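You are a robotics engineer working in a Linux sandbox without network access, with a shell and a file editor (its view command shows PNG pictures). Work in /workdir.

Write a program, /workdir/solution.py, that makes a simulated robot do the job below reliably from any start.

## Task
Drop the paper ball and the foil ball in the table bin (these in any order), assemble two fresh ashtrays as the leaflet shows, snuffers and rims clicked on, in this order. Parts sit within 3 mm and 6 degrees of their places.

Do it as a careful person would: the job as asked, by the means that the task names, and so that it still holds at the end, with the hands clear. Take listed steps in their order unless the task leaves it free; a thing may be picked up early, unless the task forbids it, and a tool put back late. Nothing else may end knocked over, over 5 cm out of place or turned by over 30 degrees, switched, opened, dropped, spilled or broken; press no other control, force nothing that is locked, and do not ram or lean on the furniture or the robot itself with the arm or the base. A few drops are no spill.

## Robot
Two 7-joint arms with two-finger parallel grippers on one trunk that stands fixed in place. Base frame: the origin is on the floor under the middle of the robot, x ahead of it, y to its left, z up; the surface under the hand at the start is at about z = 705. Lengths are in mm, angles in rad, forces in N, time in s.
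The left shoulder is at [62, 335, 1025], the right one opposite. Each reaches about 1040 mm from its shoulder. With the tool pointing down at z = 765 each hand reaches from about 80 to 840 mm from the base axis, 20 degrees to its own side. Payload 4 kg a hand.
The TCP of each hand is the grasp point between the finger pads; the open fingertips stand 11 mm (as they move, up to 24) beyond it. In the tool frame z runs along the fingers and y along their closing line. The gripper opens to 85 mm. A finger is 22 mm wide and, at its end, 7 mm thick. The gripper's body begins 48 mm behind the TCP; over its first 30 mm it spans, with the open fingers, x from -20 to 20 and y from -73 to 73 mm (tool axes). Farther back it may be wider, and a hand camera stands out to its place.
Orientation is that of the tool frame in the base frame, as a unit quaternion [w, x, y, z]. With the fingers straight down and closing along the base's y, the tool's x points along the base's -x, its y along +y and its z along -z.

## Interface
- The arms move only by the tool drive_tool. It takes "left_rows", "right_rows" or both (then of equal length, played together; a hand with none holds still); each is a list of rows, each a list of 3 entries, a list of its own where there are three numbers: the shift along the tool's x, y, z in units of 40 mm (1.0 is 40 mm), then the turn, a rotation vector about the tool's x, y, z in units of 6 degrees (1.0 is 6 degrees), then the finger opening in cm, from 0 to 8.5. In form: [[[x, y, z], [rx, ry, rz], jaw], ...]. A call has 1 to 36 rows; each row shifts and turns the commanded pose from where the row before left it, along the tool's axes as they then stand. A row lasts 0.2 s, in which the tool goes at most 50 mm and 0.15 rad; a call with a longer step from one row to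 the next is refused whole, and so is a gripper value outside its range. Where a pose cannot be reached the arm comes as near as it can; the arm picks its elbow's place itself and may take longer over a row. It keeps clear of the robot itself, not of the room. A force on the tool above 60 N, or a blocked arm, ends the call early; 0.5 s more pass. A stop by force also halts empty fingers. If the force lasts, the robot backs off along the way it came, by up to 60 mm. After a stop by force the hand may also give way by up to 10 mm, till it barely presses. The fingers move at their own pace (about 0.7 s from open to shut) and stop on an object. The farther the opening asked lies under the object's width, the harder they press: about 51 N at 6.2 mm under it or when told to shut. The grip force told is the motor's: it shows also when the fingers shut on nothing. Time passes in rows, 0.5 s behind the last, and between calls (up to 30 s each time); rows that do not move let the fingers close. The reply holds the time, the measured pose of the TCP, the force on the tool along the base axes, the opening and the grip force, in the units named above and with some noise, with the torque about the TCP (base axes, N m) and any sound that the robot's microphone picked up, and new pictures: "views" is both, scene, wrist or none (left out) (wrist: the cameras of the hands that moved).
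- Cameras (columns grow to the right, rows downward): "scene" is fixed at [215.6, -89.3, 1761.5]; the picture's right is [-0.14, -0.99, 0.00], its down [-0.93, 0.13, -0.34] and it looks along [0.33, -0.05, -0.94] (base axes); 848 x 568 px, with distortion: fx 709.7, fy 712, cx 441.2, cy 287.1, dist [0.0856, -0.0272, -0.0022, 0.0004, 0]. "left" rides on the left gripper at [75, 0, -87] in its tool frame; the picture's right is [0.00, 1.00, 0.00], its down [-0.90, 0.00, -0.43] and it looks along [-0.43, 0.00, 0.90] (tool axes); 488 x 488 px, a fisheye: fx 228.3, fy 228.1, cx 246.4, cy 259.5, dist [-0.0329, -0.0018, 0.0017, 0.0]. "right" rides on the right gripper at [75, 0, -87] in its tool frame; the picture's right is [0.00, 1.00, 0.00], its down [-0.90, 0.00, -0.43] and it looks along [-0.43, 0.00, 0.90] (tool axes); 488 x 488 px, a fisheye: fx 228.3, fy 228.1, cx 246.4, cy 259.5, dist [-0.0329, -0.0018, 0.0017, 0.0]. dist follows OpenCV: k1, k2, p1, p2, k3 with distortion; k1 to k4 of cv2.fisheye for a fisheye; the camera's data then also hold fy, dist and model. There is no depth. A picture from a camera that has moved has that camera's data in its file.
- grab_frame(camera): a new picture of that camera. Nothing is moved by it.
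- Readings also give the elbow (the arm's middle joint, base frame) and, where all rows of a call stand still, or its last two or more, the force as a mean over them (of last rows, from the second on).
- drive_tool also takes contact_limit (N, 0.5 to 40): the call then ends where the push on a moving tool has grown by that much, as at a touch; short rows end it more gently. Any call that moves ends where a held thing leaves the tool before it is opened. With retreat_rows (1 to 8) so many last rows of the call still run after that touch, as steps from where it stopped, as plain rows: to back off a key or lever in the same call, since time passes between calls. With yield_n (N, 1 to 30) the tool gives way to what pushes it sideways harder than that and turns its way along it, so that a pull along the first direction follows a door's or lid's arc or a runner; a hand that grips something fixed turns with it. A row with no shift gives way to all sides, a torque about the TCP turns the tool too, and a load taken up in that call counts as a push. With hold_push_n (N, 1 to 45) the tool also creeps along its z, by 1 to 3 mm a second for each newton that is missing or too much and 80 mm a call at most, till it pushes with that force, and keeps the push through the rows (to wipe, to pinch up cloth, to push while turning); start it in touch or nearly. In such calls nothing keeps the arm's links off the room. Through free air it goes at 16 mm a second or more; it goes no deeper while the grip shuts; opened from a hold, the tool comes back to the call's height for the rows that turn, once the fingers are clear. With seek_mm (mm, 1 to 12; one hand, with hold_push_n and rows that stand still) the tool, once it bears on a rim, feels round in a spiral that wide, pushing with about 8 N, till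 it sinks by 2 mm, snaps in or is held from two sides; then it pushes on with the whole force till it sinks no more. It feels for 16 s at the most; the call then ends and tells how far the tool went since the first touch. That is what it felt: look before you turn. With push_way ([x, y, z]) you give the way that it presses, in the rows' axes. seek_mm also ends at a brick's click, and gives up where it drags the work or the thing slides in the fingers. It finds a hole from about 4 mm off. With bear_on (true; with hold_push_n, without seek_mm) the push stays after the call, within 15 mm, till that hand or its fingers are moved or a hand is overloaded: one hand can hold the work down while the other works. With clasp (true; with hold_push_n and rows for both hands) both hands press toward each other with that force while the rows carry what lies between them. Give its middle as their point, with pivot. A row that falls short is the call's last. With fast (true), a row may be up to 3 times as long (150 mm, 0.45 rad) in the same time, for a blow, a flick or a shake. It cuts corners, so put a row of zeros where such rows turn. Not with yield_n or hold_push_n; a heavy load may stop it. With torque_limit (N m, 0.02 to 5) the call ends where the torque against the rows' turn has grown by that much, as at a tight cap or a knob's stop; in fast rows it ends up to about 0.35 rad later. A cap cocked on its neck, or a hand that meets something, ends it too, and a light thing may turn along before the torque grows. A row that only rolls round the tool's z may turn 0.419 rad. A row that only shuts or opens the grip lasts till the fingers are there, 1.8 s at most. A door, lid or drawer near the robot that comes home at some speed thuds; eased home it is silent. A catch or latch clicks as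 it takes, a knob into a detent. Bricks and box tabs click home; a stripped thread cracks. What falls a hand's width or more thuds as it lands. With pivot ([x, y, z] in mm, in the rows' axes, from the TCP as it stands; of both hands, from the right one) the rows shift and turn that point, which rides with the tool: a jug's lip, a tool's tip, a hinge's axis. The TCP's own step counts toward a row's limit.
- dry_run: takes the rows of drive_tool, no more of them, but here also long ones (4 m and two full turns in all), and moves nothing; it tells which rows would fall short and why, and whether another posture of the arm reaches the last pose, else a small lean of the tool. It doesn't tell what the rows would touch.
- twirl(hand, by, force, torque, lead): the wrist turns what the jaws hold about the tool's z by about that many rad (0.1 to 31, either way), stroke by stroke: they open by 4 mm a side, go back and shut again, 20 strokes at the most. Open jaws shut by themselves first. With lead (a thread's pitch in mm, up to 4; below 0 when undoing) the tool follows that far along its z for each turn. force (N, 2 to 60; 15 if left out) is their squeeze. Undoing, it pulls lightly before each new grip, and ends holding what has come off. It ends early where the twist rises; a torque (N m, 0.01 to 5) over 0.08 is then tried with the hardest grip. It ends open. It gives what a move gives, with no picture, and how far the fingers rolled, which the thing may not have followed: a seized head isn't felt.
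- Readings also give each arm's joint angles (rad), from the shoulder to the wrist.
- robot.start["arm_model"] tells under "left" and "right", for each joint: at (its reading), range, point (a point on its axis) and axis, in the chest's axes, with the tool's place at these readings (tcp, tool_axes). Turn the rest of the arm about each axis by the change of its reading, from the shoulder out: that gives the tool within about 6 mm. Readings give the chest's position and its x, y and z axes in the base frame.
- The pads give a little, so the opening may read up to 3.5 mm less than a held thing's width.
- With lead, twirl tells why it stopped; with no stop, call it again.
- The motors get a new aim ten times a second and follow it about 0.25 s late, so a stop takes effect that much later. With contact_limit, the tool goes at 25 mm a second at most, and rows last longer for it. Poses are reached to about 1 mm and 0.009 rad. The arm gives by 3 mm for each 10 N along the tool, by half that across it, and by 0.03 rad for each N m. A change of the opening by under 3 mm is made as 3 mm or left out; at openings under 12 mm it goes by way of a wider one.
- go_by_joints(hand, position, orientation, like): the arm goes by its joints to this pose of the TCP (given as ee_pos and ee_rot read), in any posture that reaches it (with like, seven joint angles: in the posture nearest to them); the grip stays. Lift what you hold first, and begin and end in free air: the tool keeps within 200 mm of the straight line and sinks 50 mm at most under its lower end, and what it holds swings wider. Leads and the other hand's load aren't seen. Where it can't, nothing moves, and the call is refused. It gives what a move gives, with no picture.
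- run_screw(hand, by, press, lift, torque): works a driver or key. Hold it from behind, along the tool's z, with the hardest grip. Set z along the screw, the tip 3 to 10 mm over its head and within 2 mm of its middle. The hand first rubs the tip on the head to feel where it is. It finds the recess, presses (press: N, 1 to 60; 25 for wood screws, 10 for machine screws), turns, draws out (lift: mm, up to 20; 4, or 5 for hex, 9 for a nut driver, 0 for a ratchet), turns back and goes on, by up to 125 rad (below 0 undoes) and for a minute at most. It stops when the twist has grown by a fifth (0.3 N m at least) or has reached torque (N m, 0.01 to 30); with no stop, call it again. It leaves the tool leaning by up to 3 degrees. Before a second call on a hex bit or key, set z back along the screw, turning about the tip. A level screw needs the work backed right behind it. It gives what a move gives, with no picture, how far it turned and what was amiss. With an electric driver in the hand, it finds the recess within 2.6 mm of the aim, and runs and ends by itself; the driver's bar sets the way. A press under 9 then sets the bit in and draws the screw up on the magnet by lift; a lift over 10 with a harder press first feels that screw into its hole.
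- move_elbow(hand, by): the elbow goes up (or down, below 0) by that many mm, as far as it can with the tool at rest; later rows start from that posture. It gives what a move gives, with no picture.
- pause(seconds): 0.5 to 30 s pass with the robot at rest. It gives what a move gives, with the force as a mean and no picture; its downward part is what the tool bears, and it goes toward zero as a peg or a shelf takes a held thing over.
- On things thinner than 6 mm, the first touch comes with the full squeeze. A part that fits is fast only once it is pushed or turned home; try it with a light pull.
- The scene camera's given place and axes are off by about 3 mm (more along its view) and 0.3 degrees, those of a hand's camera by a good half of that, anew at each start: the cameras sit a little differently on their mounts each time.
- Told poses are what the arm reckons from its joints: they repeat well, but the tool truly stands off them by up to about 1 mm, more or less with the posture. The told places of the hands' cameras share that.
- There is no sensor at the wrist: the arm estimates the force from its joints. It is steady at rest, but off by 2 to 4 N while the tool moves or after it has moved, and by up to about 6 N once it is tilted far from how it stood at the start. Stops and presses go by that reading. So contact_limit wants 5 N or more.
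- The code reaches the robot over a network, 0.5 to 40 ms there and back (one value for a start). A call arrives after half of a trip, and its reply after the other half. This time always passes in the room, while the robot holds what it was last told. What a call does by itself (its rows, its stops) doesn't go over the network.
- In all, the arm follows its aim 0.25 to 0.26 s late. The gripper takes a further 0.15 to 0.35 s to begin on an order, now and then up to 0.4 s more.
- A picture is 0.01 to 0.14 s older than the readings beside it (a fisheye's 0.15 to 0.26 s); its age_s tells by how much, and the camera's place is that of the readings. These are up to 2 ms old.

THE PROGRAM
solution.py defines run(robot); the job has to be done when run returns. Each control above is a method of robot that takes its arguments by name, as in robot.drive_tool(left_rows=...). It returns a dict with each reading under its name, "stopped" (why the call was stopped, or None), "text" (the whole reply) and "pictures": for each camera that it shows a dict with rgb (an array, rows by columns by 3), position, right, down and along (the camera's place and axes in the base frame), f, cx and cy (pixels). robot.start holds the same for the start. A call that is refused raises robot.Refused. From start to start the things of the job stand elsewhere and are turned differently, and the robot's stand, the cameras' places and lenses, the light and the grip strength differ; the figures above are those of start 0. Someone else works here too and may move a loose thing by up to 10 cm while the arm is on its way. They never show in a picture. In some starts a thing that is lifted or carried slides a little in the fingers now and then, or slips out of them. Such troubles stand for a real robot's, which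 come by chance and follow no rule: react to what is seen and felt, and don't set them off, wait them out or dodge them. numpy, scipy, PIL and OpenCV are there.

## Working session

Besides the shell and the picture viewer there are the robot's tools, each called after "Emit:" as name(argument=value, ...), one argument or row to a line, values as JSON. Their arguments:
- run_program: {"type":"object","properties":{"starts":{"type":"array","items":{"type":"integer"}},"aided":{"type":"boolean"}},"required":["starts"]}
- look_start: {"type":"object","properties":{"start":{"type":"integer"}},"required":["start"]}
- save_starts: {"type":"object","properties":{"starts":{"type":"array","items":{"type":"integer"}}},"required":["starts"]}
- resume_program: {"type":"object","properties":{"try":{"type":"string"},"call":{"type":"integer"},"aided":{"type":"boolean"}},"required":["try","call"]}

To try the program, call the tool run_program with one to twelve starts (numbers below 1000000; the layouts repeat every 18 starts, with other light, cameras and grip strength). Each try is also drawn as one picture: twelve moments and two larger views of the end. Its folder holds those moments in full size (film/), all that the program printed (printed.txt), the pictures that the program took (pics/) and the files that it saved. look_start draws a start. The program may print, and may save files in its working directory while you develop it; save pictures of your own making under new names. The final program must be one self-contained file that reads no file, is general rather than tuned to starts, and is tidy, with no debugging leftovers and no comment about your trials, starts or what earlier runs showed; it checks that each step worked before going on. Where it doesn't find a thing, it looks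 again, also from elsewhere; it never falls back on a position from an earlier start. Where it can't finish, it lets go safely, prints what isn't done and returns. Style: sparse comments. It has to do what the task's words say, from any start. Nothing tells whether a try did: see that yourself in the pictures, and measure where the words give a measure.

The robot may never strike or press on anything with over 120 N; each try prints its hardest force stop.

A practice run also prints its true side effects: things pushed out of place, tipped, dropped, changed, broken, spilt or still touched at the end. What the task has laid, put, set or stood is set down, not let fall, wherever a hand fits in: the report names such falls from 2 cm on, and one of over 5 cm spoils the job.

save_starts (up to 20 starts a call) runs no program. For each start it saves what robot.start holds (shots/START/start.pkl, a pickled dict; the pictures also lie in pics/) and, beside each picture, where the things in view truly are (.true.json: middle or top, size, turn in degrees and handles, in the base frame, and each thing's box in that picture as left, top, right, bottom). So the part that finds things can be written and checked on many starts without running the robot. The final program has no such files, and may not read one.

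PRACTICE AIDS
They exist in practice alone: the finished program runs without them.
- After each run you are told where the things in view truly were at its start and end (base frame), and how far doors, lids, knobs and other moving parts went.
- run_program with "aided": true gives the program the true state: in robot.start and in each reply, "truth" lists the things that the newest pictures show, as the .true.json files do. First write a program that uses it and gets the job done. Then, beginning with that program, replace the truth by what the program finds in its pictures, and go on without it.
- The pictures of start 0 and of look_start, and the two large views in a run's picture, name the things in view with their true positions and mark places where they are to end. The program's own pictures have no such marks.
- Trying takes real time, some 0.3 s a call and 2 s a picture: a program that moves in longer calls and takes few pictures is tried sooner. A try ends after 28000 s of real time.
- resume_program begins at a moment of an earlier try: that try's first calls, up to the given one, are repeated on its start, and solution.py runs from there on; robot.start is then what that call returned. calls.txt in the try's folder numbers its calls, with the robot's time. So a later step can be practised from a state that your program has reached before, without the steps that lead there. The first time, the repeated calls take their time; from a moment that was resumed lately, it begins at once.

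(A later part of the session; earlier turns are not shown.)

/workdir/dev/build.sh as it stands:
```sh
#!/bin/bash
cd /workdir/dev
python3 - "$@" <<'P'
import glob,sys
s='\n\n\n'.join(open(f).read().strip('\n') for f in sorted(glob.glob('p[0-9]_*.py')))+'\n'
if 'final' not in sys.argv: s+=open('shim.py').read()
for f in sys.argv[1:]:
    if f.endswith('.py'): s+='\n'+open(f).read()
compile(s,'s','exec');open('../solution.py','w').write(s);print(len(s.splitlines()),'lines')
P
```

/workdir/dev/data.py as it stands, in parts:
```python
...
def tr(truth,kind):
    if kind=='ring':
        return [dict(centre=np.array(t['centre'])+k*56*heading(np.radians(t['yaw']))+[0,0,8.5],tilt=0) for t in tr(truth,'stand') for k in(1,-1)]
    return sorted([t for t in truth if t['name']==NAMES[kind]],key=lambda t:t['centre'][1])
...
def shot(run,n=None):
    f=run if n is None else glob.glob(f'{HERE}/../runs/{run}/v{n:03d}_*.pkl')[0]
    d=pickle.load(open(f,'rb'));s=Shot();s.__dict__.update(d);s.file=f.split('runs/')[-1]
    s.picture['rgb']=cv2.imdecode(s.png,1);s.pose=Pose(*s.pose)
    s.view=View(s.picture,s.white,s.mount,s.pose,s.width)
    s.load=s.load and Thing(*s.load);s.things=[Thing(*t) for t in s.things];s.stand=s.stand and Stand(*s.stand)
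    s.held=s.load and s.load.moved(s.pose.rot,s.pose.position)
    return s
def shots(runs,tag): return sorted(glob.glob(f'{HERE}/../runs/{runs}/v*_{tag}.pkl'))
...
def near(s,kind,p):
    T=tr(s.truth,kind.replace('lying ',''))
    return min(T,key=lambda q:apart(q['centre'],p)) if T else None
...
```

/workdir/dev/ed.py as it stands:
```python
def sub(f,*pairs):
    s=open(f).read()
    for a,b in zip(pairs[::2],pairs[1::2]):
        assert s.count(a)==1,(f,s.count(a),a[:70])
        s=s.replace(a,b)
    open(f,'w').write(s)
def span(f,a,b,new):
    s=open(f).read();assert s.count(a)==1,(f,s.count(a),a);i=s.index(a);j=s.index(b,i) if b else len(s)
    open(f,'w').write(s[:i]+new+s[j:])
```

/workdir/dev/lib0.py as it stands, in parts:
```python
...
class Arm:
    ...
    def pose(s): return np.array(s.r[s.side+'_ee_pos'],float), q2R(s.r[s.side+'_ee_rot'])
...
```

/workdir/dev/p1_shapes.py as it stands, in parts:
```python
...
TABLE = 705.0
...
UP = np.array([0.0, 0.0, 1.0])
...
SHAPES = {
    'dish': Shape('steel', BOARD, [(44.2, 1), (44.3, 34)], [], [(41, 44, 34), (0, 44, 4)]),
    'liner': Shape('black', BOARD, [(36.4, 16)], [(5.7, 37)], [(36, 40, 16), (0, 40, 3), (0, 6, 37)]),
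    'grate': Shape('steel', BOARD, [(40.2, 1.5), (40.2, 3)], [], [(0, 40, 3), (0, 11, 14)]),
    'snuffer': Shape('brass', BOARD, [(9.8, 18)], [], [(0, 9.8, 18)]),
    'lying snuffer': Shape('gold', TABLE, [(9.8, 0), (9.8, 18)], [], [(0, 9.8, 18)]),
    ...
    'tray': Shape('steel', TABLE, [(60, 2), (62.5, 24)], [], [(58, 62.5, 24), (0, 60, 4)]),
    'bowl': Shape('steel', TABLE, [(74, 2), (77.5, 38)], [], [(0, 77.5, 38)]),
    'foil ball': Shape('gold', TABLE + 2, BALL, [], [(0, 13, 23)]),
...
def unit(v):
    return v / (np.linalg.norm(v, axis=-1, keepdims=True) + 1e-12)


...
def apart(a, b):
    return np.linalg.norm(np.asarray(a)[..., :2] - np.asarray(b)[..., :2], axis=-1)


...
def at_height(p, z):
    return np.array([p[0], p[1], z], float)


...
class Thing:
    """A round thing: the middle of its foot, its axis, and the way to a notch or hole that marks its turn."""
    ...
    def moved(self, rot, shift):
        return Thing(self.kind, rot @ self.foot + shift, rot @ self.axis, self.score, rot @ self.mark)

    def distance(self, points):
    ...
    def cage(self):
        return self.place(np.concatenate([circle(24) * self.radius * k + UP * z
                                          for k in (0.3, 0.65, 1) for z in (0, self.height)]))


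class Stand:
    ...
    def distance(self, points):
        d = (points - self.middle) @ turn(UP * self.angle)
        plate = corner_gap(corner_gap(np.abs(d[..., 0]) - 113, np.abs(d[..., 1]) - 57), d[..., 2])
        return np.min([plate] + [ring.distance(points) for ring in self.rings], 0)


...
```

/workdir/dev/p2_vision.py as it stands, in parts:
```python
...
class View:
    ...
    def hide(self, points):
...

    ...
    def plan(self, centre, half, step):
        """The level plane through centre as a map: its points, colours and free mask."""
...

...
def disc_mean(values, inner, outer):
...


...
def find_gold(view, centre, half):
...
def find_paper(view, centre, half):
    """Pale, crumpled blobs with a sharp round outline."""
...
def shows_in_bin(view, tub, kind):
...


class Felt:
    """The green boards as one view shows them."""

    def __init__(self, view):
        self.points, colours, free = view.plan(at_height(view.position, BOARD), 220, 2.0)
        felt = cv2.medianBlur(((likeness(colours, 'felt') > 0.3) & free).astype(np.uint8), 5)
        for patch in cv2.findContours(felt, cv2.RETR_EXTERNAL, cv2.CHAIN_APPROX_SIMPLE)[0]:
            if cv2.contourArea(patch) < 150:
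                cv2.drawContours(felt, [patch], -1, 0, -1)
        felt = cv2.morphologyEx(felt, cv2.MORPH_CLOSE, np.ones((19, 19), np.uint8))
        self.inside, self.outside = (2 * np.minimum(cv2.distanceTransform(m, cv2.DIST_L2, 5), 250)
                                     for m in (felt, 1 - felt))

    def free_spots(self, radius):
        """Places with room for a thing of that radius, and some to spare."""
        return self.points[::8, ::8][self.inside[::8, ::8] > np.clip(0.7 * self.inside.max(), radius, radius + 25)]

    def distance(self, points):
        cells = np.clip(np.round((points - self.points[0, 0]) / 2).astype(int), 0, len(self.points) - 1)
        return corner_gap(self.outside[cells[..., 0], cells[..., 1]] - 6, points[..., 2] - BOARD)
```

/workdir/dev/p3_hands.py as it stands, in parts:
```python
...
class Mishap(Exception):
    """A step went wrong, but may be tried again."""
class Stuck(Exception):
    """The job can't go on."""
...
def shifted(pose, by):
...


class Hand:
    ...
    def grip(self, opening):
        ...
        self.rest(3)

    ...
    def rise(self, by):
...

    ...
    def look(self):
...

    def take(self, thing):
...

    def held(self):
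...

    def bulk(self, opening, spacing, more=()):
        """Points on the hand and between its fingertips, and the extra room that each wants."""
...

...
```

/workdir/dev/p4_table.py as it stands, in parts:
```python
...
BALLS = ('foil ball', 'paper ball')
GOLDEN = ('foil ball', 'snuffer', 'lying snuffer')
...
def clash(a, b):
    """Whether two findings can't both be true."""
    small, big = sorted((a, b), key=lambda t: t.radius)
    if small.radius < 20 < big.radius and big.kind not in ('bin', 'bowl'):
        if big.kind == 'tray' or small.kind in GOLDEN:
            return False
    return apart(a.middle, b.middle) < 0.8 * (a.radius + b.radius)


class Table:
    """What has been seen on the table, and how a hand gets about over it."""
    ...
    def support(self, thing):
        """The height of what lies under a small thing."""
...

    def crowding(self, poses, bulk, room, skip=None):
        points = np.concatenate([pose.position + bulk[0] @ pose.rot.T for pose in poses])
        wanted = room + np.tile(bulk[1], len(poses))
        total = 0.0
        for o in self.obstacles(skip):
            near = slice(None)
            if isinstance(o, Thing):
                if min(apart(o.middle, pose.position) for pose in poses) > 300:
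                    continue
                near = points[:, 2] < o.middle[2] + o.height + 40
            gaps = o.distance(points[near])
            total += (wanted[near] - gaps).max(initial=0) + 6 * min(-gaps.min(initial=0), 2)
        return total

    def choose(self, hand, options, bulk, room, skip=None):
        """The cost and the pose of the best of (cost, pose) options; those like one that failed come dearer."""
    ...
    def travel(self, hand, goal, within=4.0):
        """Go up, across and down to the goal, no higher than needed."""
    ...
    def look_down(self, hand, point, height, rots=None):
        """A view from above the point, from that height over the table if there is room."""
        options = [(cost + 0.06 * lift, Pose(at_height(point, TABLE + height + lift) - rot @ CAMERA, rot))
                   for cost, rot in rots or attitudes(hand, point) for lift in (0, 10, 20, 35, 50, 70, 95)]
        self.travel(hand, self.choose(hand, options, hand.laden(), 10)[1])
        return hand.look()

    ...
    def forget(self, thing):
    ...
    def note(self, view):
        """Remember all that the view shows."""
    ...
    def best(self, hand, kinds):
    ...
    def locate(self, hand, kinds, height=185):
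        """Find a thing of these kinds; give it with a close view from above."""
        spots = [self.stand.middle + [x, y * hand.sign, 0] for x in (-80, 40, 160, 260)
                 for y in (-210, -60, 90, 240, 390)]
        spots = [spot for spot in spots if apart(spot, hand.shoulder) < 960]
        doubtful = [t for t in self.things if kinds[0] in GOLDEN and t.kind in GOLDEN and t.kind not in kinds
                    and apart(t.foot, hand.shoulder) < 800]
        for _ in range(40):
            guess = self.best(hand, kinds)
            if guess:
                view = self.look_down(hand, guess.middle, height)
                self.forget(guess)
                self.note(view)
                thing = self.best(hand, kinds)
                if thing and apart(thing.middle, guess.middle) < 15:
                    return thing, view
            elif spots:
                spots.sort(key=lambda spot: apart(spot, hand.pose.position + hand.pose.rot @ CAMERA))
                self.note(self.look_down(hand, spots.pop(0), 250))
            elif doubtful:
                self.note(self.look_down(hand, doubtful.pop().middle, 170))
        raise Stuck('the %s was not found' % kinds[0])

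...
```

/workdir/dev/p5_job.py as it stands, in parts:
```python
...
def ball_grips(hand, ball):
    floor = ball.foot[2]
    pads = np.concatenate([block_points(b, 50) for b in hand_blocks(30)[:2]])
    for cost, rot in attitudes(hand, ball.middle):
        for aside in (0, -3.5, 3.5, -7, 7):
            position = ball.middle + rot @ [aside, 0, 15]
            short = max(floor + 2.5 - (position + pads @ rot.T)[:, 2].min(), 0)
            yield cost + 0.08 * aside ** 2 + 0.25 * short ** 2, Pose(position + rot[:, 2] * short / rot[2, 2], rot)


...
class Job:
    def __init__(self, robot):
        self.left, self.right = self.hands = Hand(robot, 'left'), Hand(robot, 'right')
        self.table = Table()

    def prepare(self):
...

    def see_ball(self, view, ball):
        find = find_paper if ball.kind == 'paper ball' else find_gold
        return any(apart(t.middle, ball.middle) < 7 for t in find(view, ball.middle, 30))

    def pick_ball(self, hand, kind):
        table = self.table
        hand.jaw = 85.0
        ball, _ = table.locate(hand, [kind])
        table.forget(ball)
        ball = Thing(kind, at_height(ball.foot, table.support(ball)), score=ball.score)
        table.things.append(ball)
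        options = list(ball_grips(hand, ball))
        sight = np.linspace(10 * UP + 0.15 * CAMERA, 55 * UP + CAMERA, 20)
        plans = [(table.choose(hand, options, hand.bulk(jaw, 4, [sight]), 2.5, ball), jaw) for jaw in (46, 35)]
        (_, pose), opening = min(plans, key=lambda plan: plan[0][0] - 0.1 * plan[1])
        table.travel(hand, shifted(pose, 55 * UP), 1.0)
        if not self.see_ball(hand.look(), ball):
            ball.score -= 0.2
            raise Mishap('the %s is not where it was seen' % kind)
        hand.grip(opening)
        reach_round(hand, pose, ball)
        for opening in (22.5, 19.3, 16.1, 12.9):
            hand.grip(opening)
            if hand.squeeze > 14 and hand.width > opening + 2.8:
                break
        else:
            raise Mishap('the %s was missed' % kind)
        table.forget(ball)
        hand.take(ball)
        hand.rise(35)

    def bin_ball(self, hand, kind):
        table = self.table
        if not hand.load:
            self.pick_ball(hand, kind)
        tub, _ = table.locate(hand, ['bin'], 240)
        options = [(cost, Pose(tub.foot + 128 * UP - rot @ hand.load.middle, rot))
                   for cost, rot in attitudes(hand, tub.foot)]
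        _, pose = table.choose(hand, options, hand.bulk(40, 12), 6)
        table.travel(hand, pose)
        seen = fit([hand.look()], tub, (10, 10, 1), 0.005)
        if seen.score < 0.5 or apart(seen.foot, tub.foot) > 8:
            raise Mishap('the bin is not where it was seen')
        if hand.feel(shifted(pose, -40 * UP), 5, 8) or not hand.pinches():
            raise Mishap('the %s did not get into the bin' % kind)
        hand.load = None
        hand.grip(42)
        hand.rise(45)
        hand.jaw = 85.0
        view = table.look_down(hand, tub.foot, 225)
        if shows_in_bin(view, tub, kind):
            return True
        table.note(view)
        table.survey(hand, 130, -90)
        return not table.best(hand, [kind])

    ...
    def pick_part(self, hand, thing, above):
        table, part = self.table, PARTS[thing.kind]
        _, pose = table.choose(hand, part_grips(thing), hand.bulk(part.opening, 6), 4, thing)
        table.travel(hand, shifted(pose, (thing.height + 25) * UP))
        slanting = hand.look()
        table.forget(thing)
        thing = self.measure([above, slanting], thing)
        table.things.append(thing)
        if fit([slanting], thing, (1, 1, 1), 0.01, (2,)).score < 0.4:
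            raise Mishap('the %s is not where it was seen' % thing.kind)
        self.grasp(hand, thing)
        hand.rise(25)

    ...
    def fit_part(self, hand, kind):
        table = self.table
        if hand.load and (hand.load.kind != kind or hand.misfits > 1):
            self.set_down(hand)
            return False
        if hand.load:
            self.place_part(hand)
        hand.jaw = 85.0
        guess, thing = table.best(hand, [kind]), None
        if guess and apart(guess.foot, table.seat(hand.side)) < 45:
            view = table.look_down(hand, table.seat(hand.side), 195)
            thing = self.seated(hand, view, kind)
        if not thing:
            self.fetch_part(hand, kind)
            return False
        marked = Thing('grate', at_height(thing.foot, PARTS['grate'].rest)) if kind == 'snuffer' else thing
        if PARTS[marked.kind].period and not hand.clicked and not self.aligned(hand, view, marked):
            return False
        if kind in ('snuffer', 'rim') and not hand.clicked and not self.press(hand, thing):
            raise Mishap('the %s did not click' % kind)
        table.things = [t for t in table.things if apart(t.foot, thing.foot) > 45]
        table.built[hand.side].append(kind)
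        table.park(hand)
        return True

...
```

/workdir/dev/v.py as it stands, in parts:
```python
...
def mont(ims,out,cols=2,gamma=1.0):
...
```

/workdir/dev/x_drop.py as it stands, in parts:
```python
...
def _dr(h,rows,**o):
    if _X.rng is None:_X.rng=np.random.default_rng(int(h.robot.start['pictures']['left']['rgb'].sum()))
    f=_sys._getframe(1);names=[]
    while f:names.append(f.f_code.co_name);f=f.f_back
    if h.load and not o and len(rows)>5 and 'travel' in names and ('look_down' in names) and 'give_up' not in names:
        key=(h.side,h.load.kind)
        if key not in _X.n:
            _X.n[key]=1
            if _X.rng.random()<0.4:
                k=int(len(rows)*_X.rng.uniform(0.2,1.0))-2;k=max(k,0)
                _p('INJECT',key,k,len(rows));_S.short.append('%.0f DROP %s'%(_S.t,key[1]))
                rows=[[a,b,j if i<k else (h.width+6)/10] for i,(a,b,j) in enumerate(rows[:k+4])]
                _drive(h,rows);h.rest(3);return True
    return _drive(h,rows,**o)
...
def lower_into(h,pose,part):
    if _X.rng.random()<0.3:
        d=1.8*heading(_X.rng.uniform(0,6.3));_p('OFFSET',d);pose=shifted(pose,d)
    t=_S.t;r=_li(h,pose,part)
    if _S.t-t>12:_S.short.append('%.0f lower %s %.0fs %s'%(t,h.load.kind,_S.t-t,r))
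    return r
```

View /workdir/view/b.png

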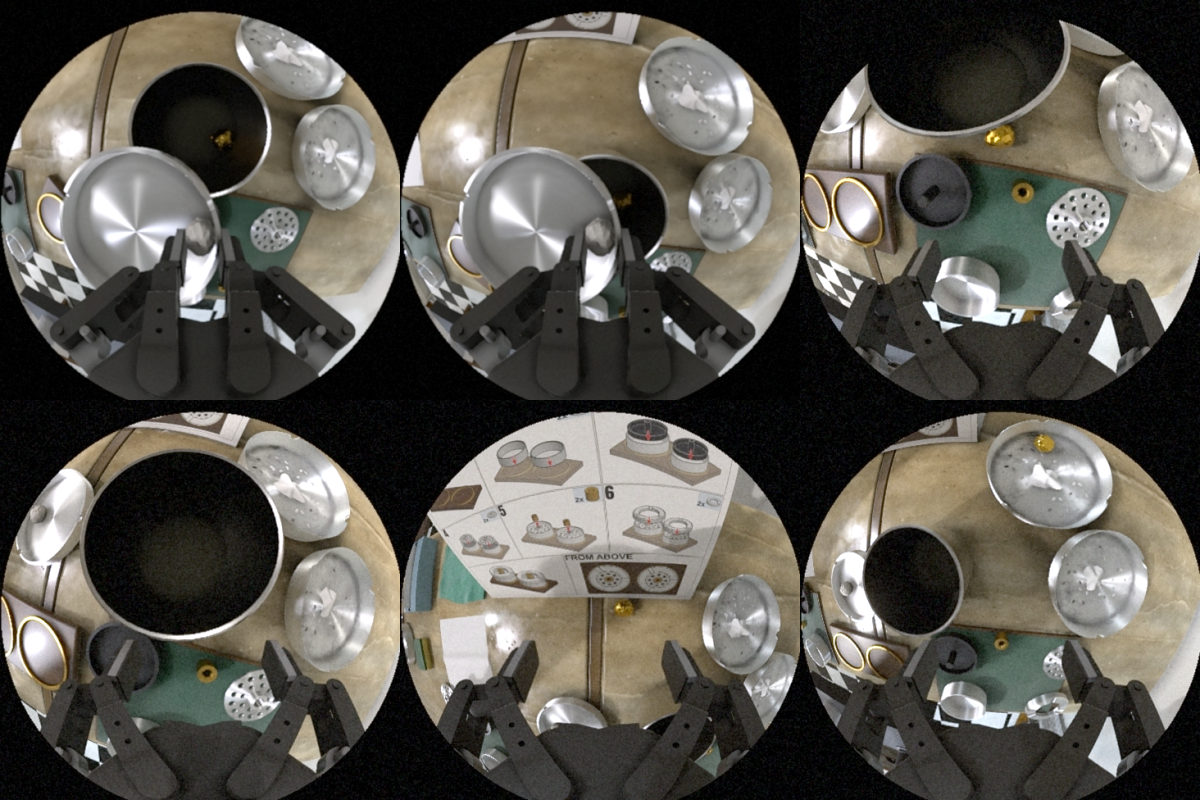

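```bash
cd /workdir/dev; grep -B10 "was missed\|slipped" ../runs/012_start59/log.txt | grep "located\|choose\|feel\|grip\|MISHAP" | cut -c1-130 | sed -n '5,40p'; cat > t_a.py <<'E'
from data import *
from multiprocessing import Pool
def one(f):
    s=shot(f);out=[]
    if s.load: return out
    c=at_height(s.view.position,719);half=.8*(s.view.position[2]-TABLE)
    for t in find_paper(s.view,c,half)+find_gold(s.view,c,half):
        if apart(t.middle,c)>half: continue
        q=near(s,t.kind,t.middle)
        true=bool(q and apart(q['centre'],t.middle)<16)
        w='table'
        for k,r in dict(dish=46,liner=42,grate=42,rim=49,bowl=78,tray=62,bin=56).items():
            if any(apart(x['centre'],t.middle)<r for x in tr(s.truth,k)): w=k
        out.append((t.kind,w,true,t.score,apart(t.middle,c)<25,s.file))
    return out
F=shots('01[12]*','locate')[::2]+shots('01[12]*','survey')+shots('012_start63','locate')
R={}
for o in sum(Pool(4).map(one,F),[]):R.setdefault(o[:3],[]).append(o[3])
for k,v in sorted(R.items()):print(k,len(v),np.percentile(v,[0,50,90,100]))
E
nproc; time python3 t_a.py
```

```text
  86.8 c46 MISHAP the foil ball slipped out
 166.7 c102 located foil ball [ 680.4 -330.6  719. ] tilt 0.0 sc 1.04 ERR [-0.6 -2.6  3. ] true tilt 108 yaw 96.0
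 166.7 c102  choose pick_ball cost 70.0 [ 666.9 -332.4  737.4] [  0.2 -25.8   0.   30. ]
 166.7 c102  choose pick_ball cost 58.2 [ 666.9 -332.9  738.3] [   0.2  -25.8    0.  -140. ]
 179.2 c106  grip 35.0 34.8 0.0
 182.5 c107  feel False [ 667.5 -333.2  739.2] left [ 0.6 -0.3  0.9] F [ 0.4 -0.2 -1.5] None
 184.0 c108  grip 22.5 23.2 1.3
 185.5 c109  grip 19.3 18.4 2.8
 187.1 c110  grip 16.1 15.6 3.9
 188.4 c111  grip 12.9 12.7 1.7
 188.4 c111 MISHAP the foil ball was missed
 196.8 c116 located foil ball [ 686.5 -328.9  719. ] tilt 0.0 sc 1.02 ERR [0.5 1.1 3. ] true tilt 104 yaw 78.0
 196.8 c116  choose pick_ball cost 101.5 [ 677.3 -330.7  735.8] [  0.2 -17.2   0.   30. ]
 196.8 c116  choose pick_ball cost 90.7 [ 660.8 -331.5  736.8] [  0.4 -40.1   0.   20. ]
 207.2 c120  grip 35.0 35.1 0.0
 210.5 c121  feel False [ 660.  -330.8  736.1] left [-0.8  0.7 -0.7] F [ 0.5  0.2 -2.5] None
 212.0 c122  grip 22.5 23.2 0.1
 213.2 c123  grip 19.3 19.2 0.0
 214.3 c124  grip 16.1 16.0 0.2
 215.4 c125  grip 12.9 11.2 0.6
 215.4 c125 MISHAP the foil ball was missed
 264.2 c161 located foil ball [ 688.2 -331.1  719. ] tilt 0.0 sc 1.04 ERR [-0.8 -2.1  4. ] true tilt 113 yaw 70.0
 264.2 c161  choose pick_ball cost 45.1 [ 679.1 -332.9  735.8] [  0.1 -17.2   0.   30. ]
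 264.2 c161  choose pick_ball cost 43.6 [ 674.9 -333.9  738.9] [   0.2  -25.8    0.  -130. ]
 275.9 c165  grip 35.0 35.1 0.1
 279.2 c166  feel False [ 674.9 -334.   739.1] left [-0.  -0.1  0.2] F [ 1.1 -2.  -0.6] None
 280.7 c167  grip 22.5 23.2 0.0
 281.9 c168  grip 19.3 19.2 0.9
 283.2 c169  grip 16.1 14.8 1.7
 284.7 c170  grip 12.9 12.7 6.4
 284.7 c170 MISHAP the foil ball was missed
 309.7 c185 located foil ball [ 690.6 -331.8  719. ] tilt 0.0 sc 1.03 ERR [-1.4 -1.8  4. ] true tilt 113 yaw 49.0
 309.7 c185  choose pick_ball cost 52.0 [ 678.8 -336.3  736.4] [   0.1  -17.2    0.  -140. ]
 309.7 c185  choose pick_ball cost 50.1 [ 679.6 -337.2  736.8] [   0.1  -17.2    0.  -130. ]
 321.9 c189  grip 35.0 35.1 0.0
 325.2 c190  feel False [ 680.  -337.   736.3] left [ 0.4  0.2 -0.5] F [ 1.3 -0.1 -0.5] None
2
('foil ball', 'bin', True) 2 [0.84 0.91 0.97 0.98]
('foil ball', 'table', False) 3 [0.86 0.88 0.89 0.89]
('foil ball', 'table', True) 41 [0.86 1.04 1.04 1.05]
('foil ball', 'tray', True) 25 [0.97 1.03 1.03 1.04]
('lying snuffer', 'bin', False) 12 [0.69 0.89 1.01 1.02]
('lying snuffer', 'table', False) 7 [0.68 0.68 0.72 0.77]
('lying snuffer', 'table', True) 34 [0.73 0.97 1.01 1.01]
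('paper ball', 'dish', False) 7 [0.36 0.42 0.55 0.61]
('paper ball', 'grate', False) 466 [0.3  0.43 0.56 0.79]
('paper ball', 'liner', False) 1 [0.31 0.31 0.31 0.31]
('paper ball', 'liner', True) 9 [0.7  0.87 0.96 1.26]
('paper ball', 'rim', False) 61 [0.3  0.46 0.63 0.83]
('paper ball', 'table', False) 29 [0.33 0.45 0.55 0.92]
('paper ball', 'table', True) 7 [0.66 0.87 1.11 1.12]
('paper ball', 'tray', False) 2 [0.61 0.61 0.61 0.61]
('paper ball', 'tray', True) 57 [0.37 0.87 1.12 1.25]
('snuffer', 'table', True) 131 [0.74 0.98 1.02 1.03]
real	0m23.902s
user	0m42.048s
sys	0m3.609s
```

```bash
cd /workdir/dev; python3 - <<'E'
from ed import *
sub('p1_shapes.py',"[], [(0, 77.5, 38)])","[], [(72, 77.5, 38), (0, 74, 4)])")
sub('p4_table.py','''    if small.radius < 20 < big.radius and big.kind not in ('bin', 'bowl'):
        if big.kind == 'tray' or small.kind in GOLDEN:
            return False
''','''    if small.radius < 20 < big.radius and big.kind != 'bin':
        if small.kind in GOLDEN or small.score > {'tray': 0, 'grate': 0.9, 'rim': 0.9}.get(big.kind, 0.65):
            return False
''','''    def crowding(self''','''    def settle(self, thing):
        """Correct a small thing's place so that it rests on what is under it, inside any wall round it."""
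        self.forget(thing)
        for o in self.things:
            wall, way = o.shape.solid[0][0], at_height(o.foot - thing.middle, 0)
            gap = wall - np.linalg.norm(way)
            if 0 < gap < thing.radius:
                thing = thing.moved(np.eye(3), (thing.radius - gap) * unit(way))
        half = thing.radius if thing.tilt > 45 else thing.height / 2
        self.things.append(thing.moved(np.eye(3), (self.support(thing) + half - thing.middle[2]) * UP))
        return self.things[-1]

    def in_sight(self, thing, view):
        line = np.linspace(thing.middle, view.position, 40)[4:]
        return all(o.distance(line).min() > 6 for o in self.things if o is not thing)

    def crowding(self''')
span('p4_table.py',"        doubtful = [t for","        raise Stuck('the %s was not found'",'''        examined = []
        for _ in range(45):
            guess = self.best(hand, kinds)
            doubtful = [t.middle for t in self.things if t.radius < 20 and t.shape.colour == SHAPES[kinds[-1]].colour
                        and apart(t.foot, hand.shoulder) < 900 and all(apart(t.middle, p) > 15 for p in examined)]
            if guess:
                view = self.look_down(hand, guess.middle, height)
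                self.forget(guess)
                self.note(view)
                thing = self.best(hand, kinds)
                if thing and apart(thing.middle, guess.middle) < 15:
                    return thing, view
            elif spots:
                spots.sort(key=lambda spot: apart(spot, start))
                self.note(self.look_down(hand, spots.pop(0), 250))
            elif doubtful:
                examined.append(min(doubtful, key=lambda spot: apart(spot, start)))
                self.note(self.look_down(hand, examined[-1], 170))
''')
sub('p4_table.py',"        examined = []\n","        start, examined = hand.pose.position, []\n")
sub('p5_job.py',"short = max(floor + 2.5 -","short = max(floor + 2 -","cost + 0.08 * aside ** 2 + 0.25 * short ** 2","cost + 0.1 * (abs(aside) + 1.5 * short) ** 2")
span('p5_job.py',"    def see_ball(self","        hand.grip(opening)\n        reach_round",'''    def pick_ball(self, hand, kind):
        table = self.table
        ball = table.settle(table.locate(hand, [kind])[0])
        options = list(ball_grips(hand, ball))
        plans = [(table.choose(hand, options, hand.bulk(jaw, 4), 2.5, ball), jaw) for jaw in (46, 35)]
        (_, pose), opening = min(plans, key=lambda plan: plan[0][0] - 0.1 * plan[1])
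        table.travel(hand, shifted(pose, 55 * UP), 1.0)
        view, find = hand.look(), find_paper if kind == 'paper ball' else find_gold
        if table.in_sight(ball, view) and all(apart(t.middle, ball.middle) > 7 for t in find(view, ball.middle, 30)):
            ball.score -= 0.2
            raise Mishap('the %s is not where it was seen' % kind)
''')
sub('p5_job.py','''        if not hand.load:
            self.pick_ball(hand, kind)
        tub, _ = table.locate(hand, ['bin'], 240)
''','''        if not hand.load:
            hand.jaw = 85.0
        tub, _ = table.locate(hand, ['bin'], 240)
        if not hand.load:
            self.pick_ball(hand, kind)
''')
E
sed -n '/def bin_ball/,/# The parts/p' p5_job.py; grep -c "" p5_job.py; grep -h "in bin" ../runs/01*/log.txt | awk '{print $5}' | sort | uniq -c
```

```text
    def bin_ball(self, hand, kind):
        table = self.table
        if not hand.load:
            hand.jaw = 85.0
        tub, _ = table.locate(hand, ['bin'], 240)
        if not hand.load:
            self.pick_ball(hand, kind)
        options = [(cost, Pose(tub.foot + 128 * UP - rot @ hand.load.middle, rot))
                   for cost, rot in attitudes(hand, tub.foot)]
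        _, pose = table.choose(hand, options, hand.bulk(40, 12), 6)
        table.travel(hand, pose)
        seen = fit([hand.look()], tub, (10, 10, 1), 0.005)
        if seen.score < 0.5 or apart(seen.foot, tub.foot) > 8:
            raise Mishap('the bin is not where it was seen')
        if hand.feel(shifted(pose, -40 * UP), 5, 8) or not hand.pinches():
            raise Mishap('the %s did not get into the bin' % kind)
        hand.load = None
        hand.grip(42)
        hand.rise(45)
        hand.jaw = 85.0
        view = table.look_down(hand, tub.foot, 225)
        if shows_in_bin(view, tub, kind):
            return True
        table.note(view)
        table.survey(hand, 130, -90)
        return not table.best(hand, [kind])

    # The parts
428
     34 True
```

```bash
cd /workdir/dev; cat > t_a.py <<'E'
from data import *
R={};ims=[]
for f in shots('0[01][01289]*','locate')+shots('0[01][01289]*','bin_ball'):
    if int(f.split('/v')[-1][:3])>40: continue
    s=shot(f)
    q=tr(s.truth,'bin')
    if not q or apart(q[0]['centre'],s.view.position)>12 or '012_start64' in f or '009_start44' in f: continue
    tub=Thing('bin',at_height(q[0]['centre'],TABLE))
    if s.load:s.view.hide(s.held.cage())
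    points, colours, fr = s.view.plan(tub.foot + 15 * UP, 60, 1.0)
    inside = apart(points, tub.foot) < 43
    tru=[any(apart(b['centre'],tub.foot)<50 and b['centre'][2]<760 for b in tr(s.truth,k)) for k in BALLS]
    for kind in BALLS:
        value = colours[..., 0] - colours[..., 2] if kind == 'foil ball' else colours[..., 2]
        blob = disc_mean(value, 0, 9)[inside]
        R.setdefault((kind,*tru),[]).append((blob.max()/(1.6 * np.median(blob) + 0.012),blob.max(),np.median(blob),f))
for k,v in sorted(R.items()):print(k,len(v),np.sort([x[0] for x in v]))
E
python3 t_a.py
```

```text
('foil ball', False, False) 35 [0.54 0.56 0.58 0.59 0.59 0.6  0.6  0.6  0.61 0.62 0.62 0.63 0.63 0.64 0.64 0.64 0.64 0.64 0.64 0.65 0.65 0.65 0.65 0.66 0.66 0.66 0.66 0.66 0.66 0.66 0.67 0.67 0.68 0.68 0.69]
('foil ball', True, False) 61 [1.52 1.52 1.8  1.85 1.98 2.03 2.09 2.17 2.22 2.22 2.26 2.33 2.33 2.39 2.53 2.54 2.55 2.57 2.61 2.64 2.67 2.7  2.76 2.81 2.93 2.93 2.96 2.98 3.   3.03 3.07 3.08 3.1  3.11 3.11 3.21 3.24 3.26 3.37
 3.5  3.5  3.51 3.54 3.66 3.75 3.82 3.84 3.86 3.88 3.91 3.94 4.01 4.4  4.61 5.   5.01 5.1  5.37 5.72 5.96 6.08]
('foil ball', True, True) 28 [1.59 2.25 2.36 2.38 2.59 2.62 2.78 2.81 2.83 2.83 2.85 2.87 2.89 3.33 3.35 3.58 3.81 3.89 4.01 4.13 4.17 4.22 4.25 4.37 4.53 4.98 5.51 5.68]
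('paper ball', False, False) 35 [0.65 0.65 0.67 0.67 0.67 0.67 0.68 0.69 0.69 0.69 0.69 0.69 0.69 0.7  0.7  0.7  0.7  0.7  0.7  0.71 0.71 0.71 0.71 0.72 0.72 0.72 0.72 0.73 0.74 0.74 0.74 0.74 0.74 0.74 0.82]
('paper ball', True, False) 61 [0.69 0.69 0.7  0.71 0.71 0.72 0.72 0.73 0.73 0.73 0.74 0.74 0.74 0.74 0.75 0.75 0.75 0.76 0.76 0.76 0.76 0.76 0.76 0.76 0.76 0.77 0.77 0.78 0.78 0.78 0.78 0.79 0.79 0.79 0.79 0.79 0.8  0.8  0.8
 0.8  0.8  0.8  0.8  0.8  0.81 0.82 0.83 0.83 0.83 0.84 0.86 0.87 0.88 0.9  0.97 0.99 1.01 1.06 1.6  1.74 4.05]
('paper ball', True, True) 28 [1.08 1.09 1.11 1.17 1.2  1.21 1.23 1.36 1.42 1.43 1.44 1.47 1.48 1.49 1.61 1.65 1.76 1.86 1.95 1.95 1.99 2.08 3.37 4.59 4.64 4.71 6.13 6.9 ]
```

```bash
cd /workdir/dev; cat > t_a.py <<'E'
from data import *
D=[]
for f in shots('0[01][01289]*','locate')+shots('0[01][01289]*','bin_ball'):
    if int(f.split('/v')[-1][:3])>40: continue
    s=shot(f)
    q=tr(s.truth,'bin')
    if not q or apart(q[0]['centre'],s.view.position)>12 or '012_start64' in f or '009_start44' in f: continue
    tub=Thing('bin',at_height(q[0]['centre'],TABLE))
    points, colours, fr = s.view.plan(tub.foot + 15 * UP, 60, 1.0)
    tru=[any(apart(b['centre'],tub.foot)<50 and b['centre'][2]<760 for b in tr(s.truth,k)) for k in BALLS]
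    D.append((colours,apart(points, tub.foot),tuple(tru),f))
pickle.dump(D,open('/tmp/bin.pkl','wb'))
def sc(c,r):
    b=disc_mean(c[...,2],0,9)[r<43];return b.max()/(1.6*np.median(b)+.012)
ims=[]
for t,rev in (((True,False),-1),((True,True),1)):
    L=sorted([d for d in D if d[2]==t],key=lambda d:rev*sc(*d[:2]))[:6]
    ims+=[cv2.resize((np.clip(d[0]*2.5,0,1)**.7*255).astype(np.uint8),(200,200)) for d in L];print([d[3][-32:] for d in L])
mont(ims,'../view/b.png',6)
E
python3 t_a.py
```

```text
['runs/008_start22/v040_locate.pkl', 'runs/008_start22/v038_locate.pkl', 'ns/012_start54/v026_bin_ball.pkl', 'ns/011_start48/v015_bin_ball.pkl', 'runs/009_start41/v018_locate.pkl', 'ns/009_start41/v015_bin_ball.pkl']
['ns/011_start50/v020_bin_ball.pkl', 'ns/009_start36/v027_bin_ball.pkl', 'ns/008_start20/v024_bin_ball.pkl', 'ns/011_start52/v020_bin_ball.pkl', 'ns/009_start47/v020_bin_ball.pkl', 'ns/009_start40/v020_bin_ball.pkl']
```

View /workdir/view/b.png

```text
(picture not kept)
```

```bash
cd /workdir/dev; cat > t_a.py <<'E'
from data import *
D=[d for d in pickle.load(open('/tmp/bin.pkl','rb')) if '008_start22' not in d[3]]
def a(c,r):
    gold=cv2.dilate(cv2.blur(c[...,0]-c[...,2],(3,3)),np.ones((9,9)))>0.1
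    b=disc_mean(c[...,2]*~gold,0,9)[r<43];return b.max()/(1.6*np.median(b)+.012)
def b(c,r):
    b=disc_mean(c[...,2]-.3*c[...,0],0,8)[r<43];return b.max()/(1.6*np.median(b)+.008)
def c_(c,r):
    b=disc_mean(c[...,2]-.5*c[...,0],0,8)[r<43];return b.max()/(1.6*np.median(b)+.006)
def d(c,r):
    b=disc_mean(c[...,2]-.4*c[...,0],0,9)[r<43];return b.max()/(1.6*np.median(b)+.009)
for f in (a,b,c_,d):
    print([np.sort([f(*d[:2]) for d in D if d[2][1]==t])[sl] for t,sl in((False,slice(-5,None)),(True,slice(5)))])
E
python3 t_a.py
```

```text
[array([0.85, 0.86, 0.87, 0.89, 0.9 ], dtype=float32), array([1.09, 1.1 , 1.14, 1.19, 1.21], dtype=float32)]
[array([0.89, 0.89, 0.92, 0.94, 1.  ], dtype=float32), array([1.18, 1.22, 1.28, 1.3 , 1.34], dtype=float32)]
[array([1.03, 1.05, 1.14, 1.16, 1.34], dtype=float32), array([1.02, 1.31, 1.32, 1.34, 1.38], dtype=float32)]
[array([0.86, 0.86, 0.92, 0.94, 1.04], dtype=float32), array([0.91, 1.08, 1.1 , 1.16, 1.19], dtype=float32)]
```

```bash
cd /workdir/dev; python3 - <<'E'
from ed import *
span('p2_vision.py',"    value = colours[..., 0] - colours[..., 2] if kind","class Felt",'''    value = colours[..., 0] - colours[..., 2]
    if kind == 'paper ball':
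        value = colours[..., 2] * (cv2.dilate(cv2.blur(value, (3, 3)), np.ones((9, 9))) < 0.1)
    blob = disc_mean(value, 0, 9)[apart(points, tub.foot) < 43]
    return blob.max() > 1.6 * np.median(blob) + 0.012


''')
sub('p5_job.py','''        if not hand.load:
            hand.jaw = 85.0
        tub, _ = table.locate(hand, ['bin'], 240)
        if not hand.load:
            self.pick_ball(hand, kind)
''','''        tub, view = table.locate(hand, ['bin'], 230)
        if not hand.load:
            if kind in self.lifted and shows_in_bin(view, tub, kind):
                return True
            self.pick_ball(hand, kind)
''','''        hand.take(ball)
''','''        hand.take(ball)
        self.lifted.add(kind)
''','''        self.table = Table()
''','''        self.table, self.lifted = Table(), set()
''','''        hand.rise(45)
        hand.jaw = 85.0
''','''        hand.rise(45)
''','''        hand.jaw = 85.0
        guess, thing''','''        guess, thing''','''            table.forget(thing)
            lift = table.support(thing) + (9 if thing.kind == kind else 9.8) - thing.middle[2]
            thing = thing.moved(np.eye(3), lift * UP)
            table.things.append(thing)
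''','''            thing = table.settle(thing)
''')
sub('p4_table.py','''if there is room."""
''','''if there is room."""
        if not hand.load:
            hand.jaw = 85.0
''')
E
sed -i 's/if _X.rng.random()<0.4:/if _X.rng.random()<(0.7 if "ball" in key[1] else 0.3):/; s/and (.look_down. in names) and/and ("look_down" in names or "ball" in h.load.kind) and/; s/_X.rng.random()<0.3:$/_X.rng.random()<0.0:/' x_drop.py; grep -n "random()\|names and" x_drop.py | cut -c1-200; ./build.sh x_drop.py
```

```text
7:    if h.load and not o and len(rows)>5 and 'travel' in names and ("look_down" in names or "ball" in h.load.kind) and 'give_up' not in names:
11:            if _X.rng.random()<(0.7 if "ball" in key[1] else 0.3):
20:    if _X.rng.random()<0.0:
1552 lines
```

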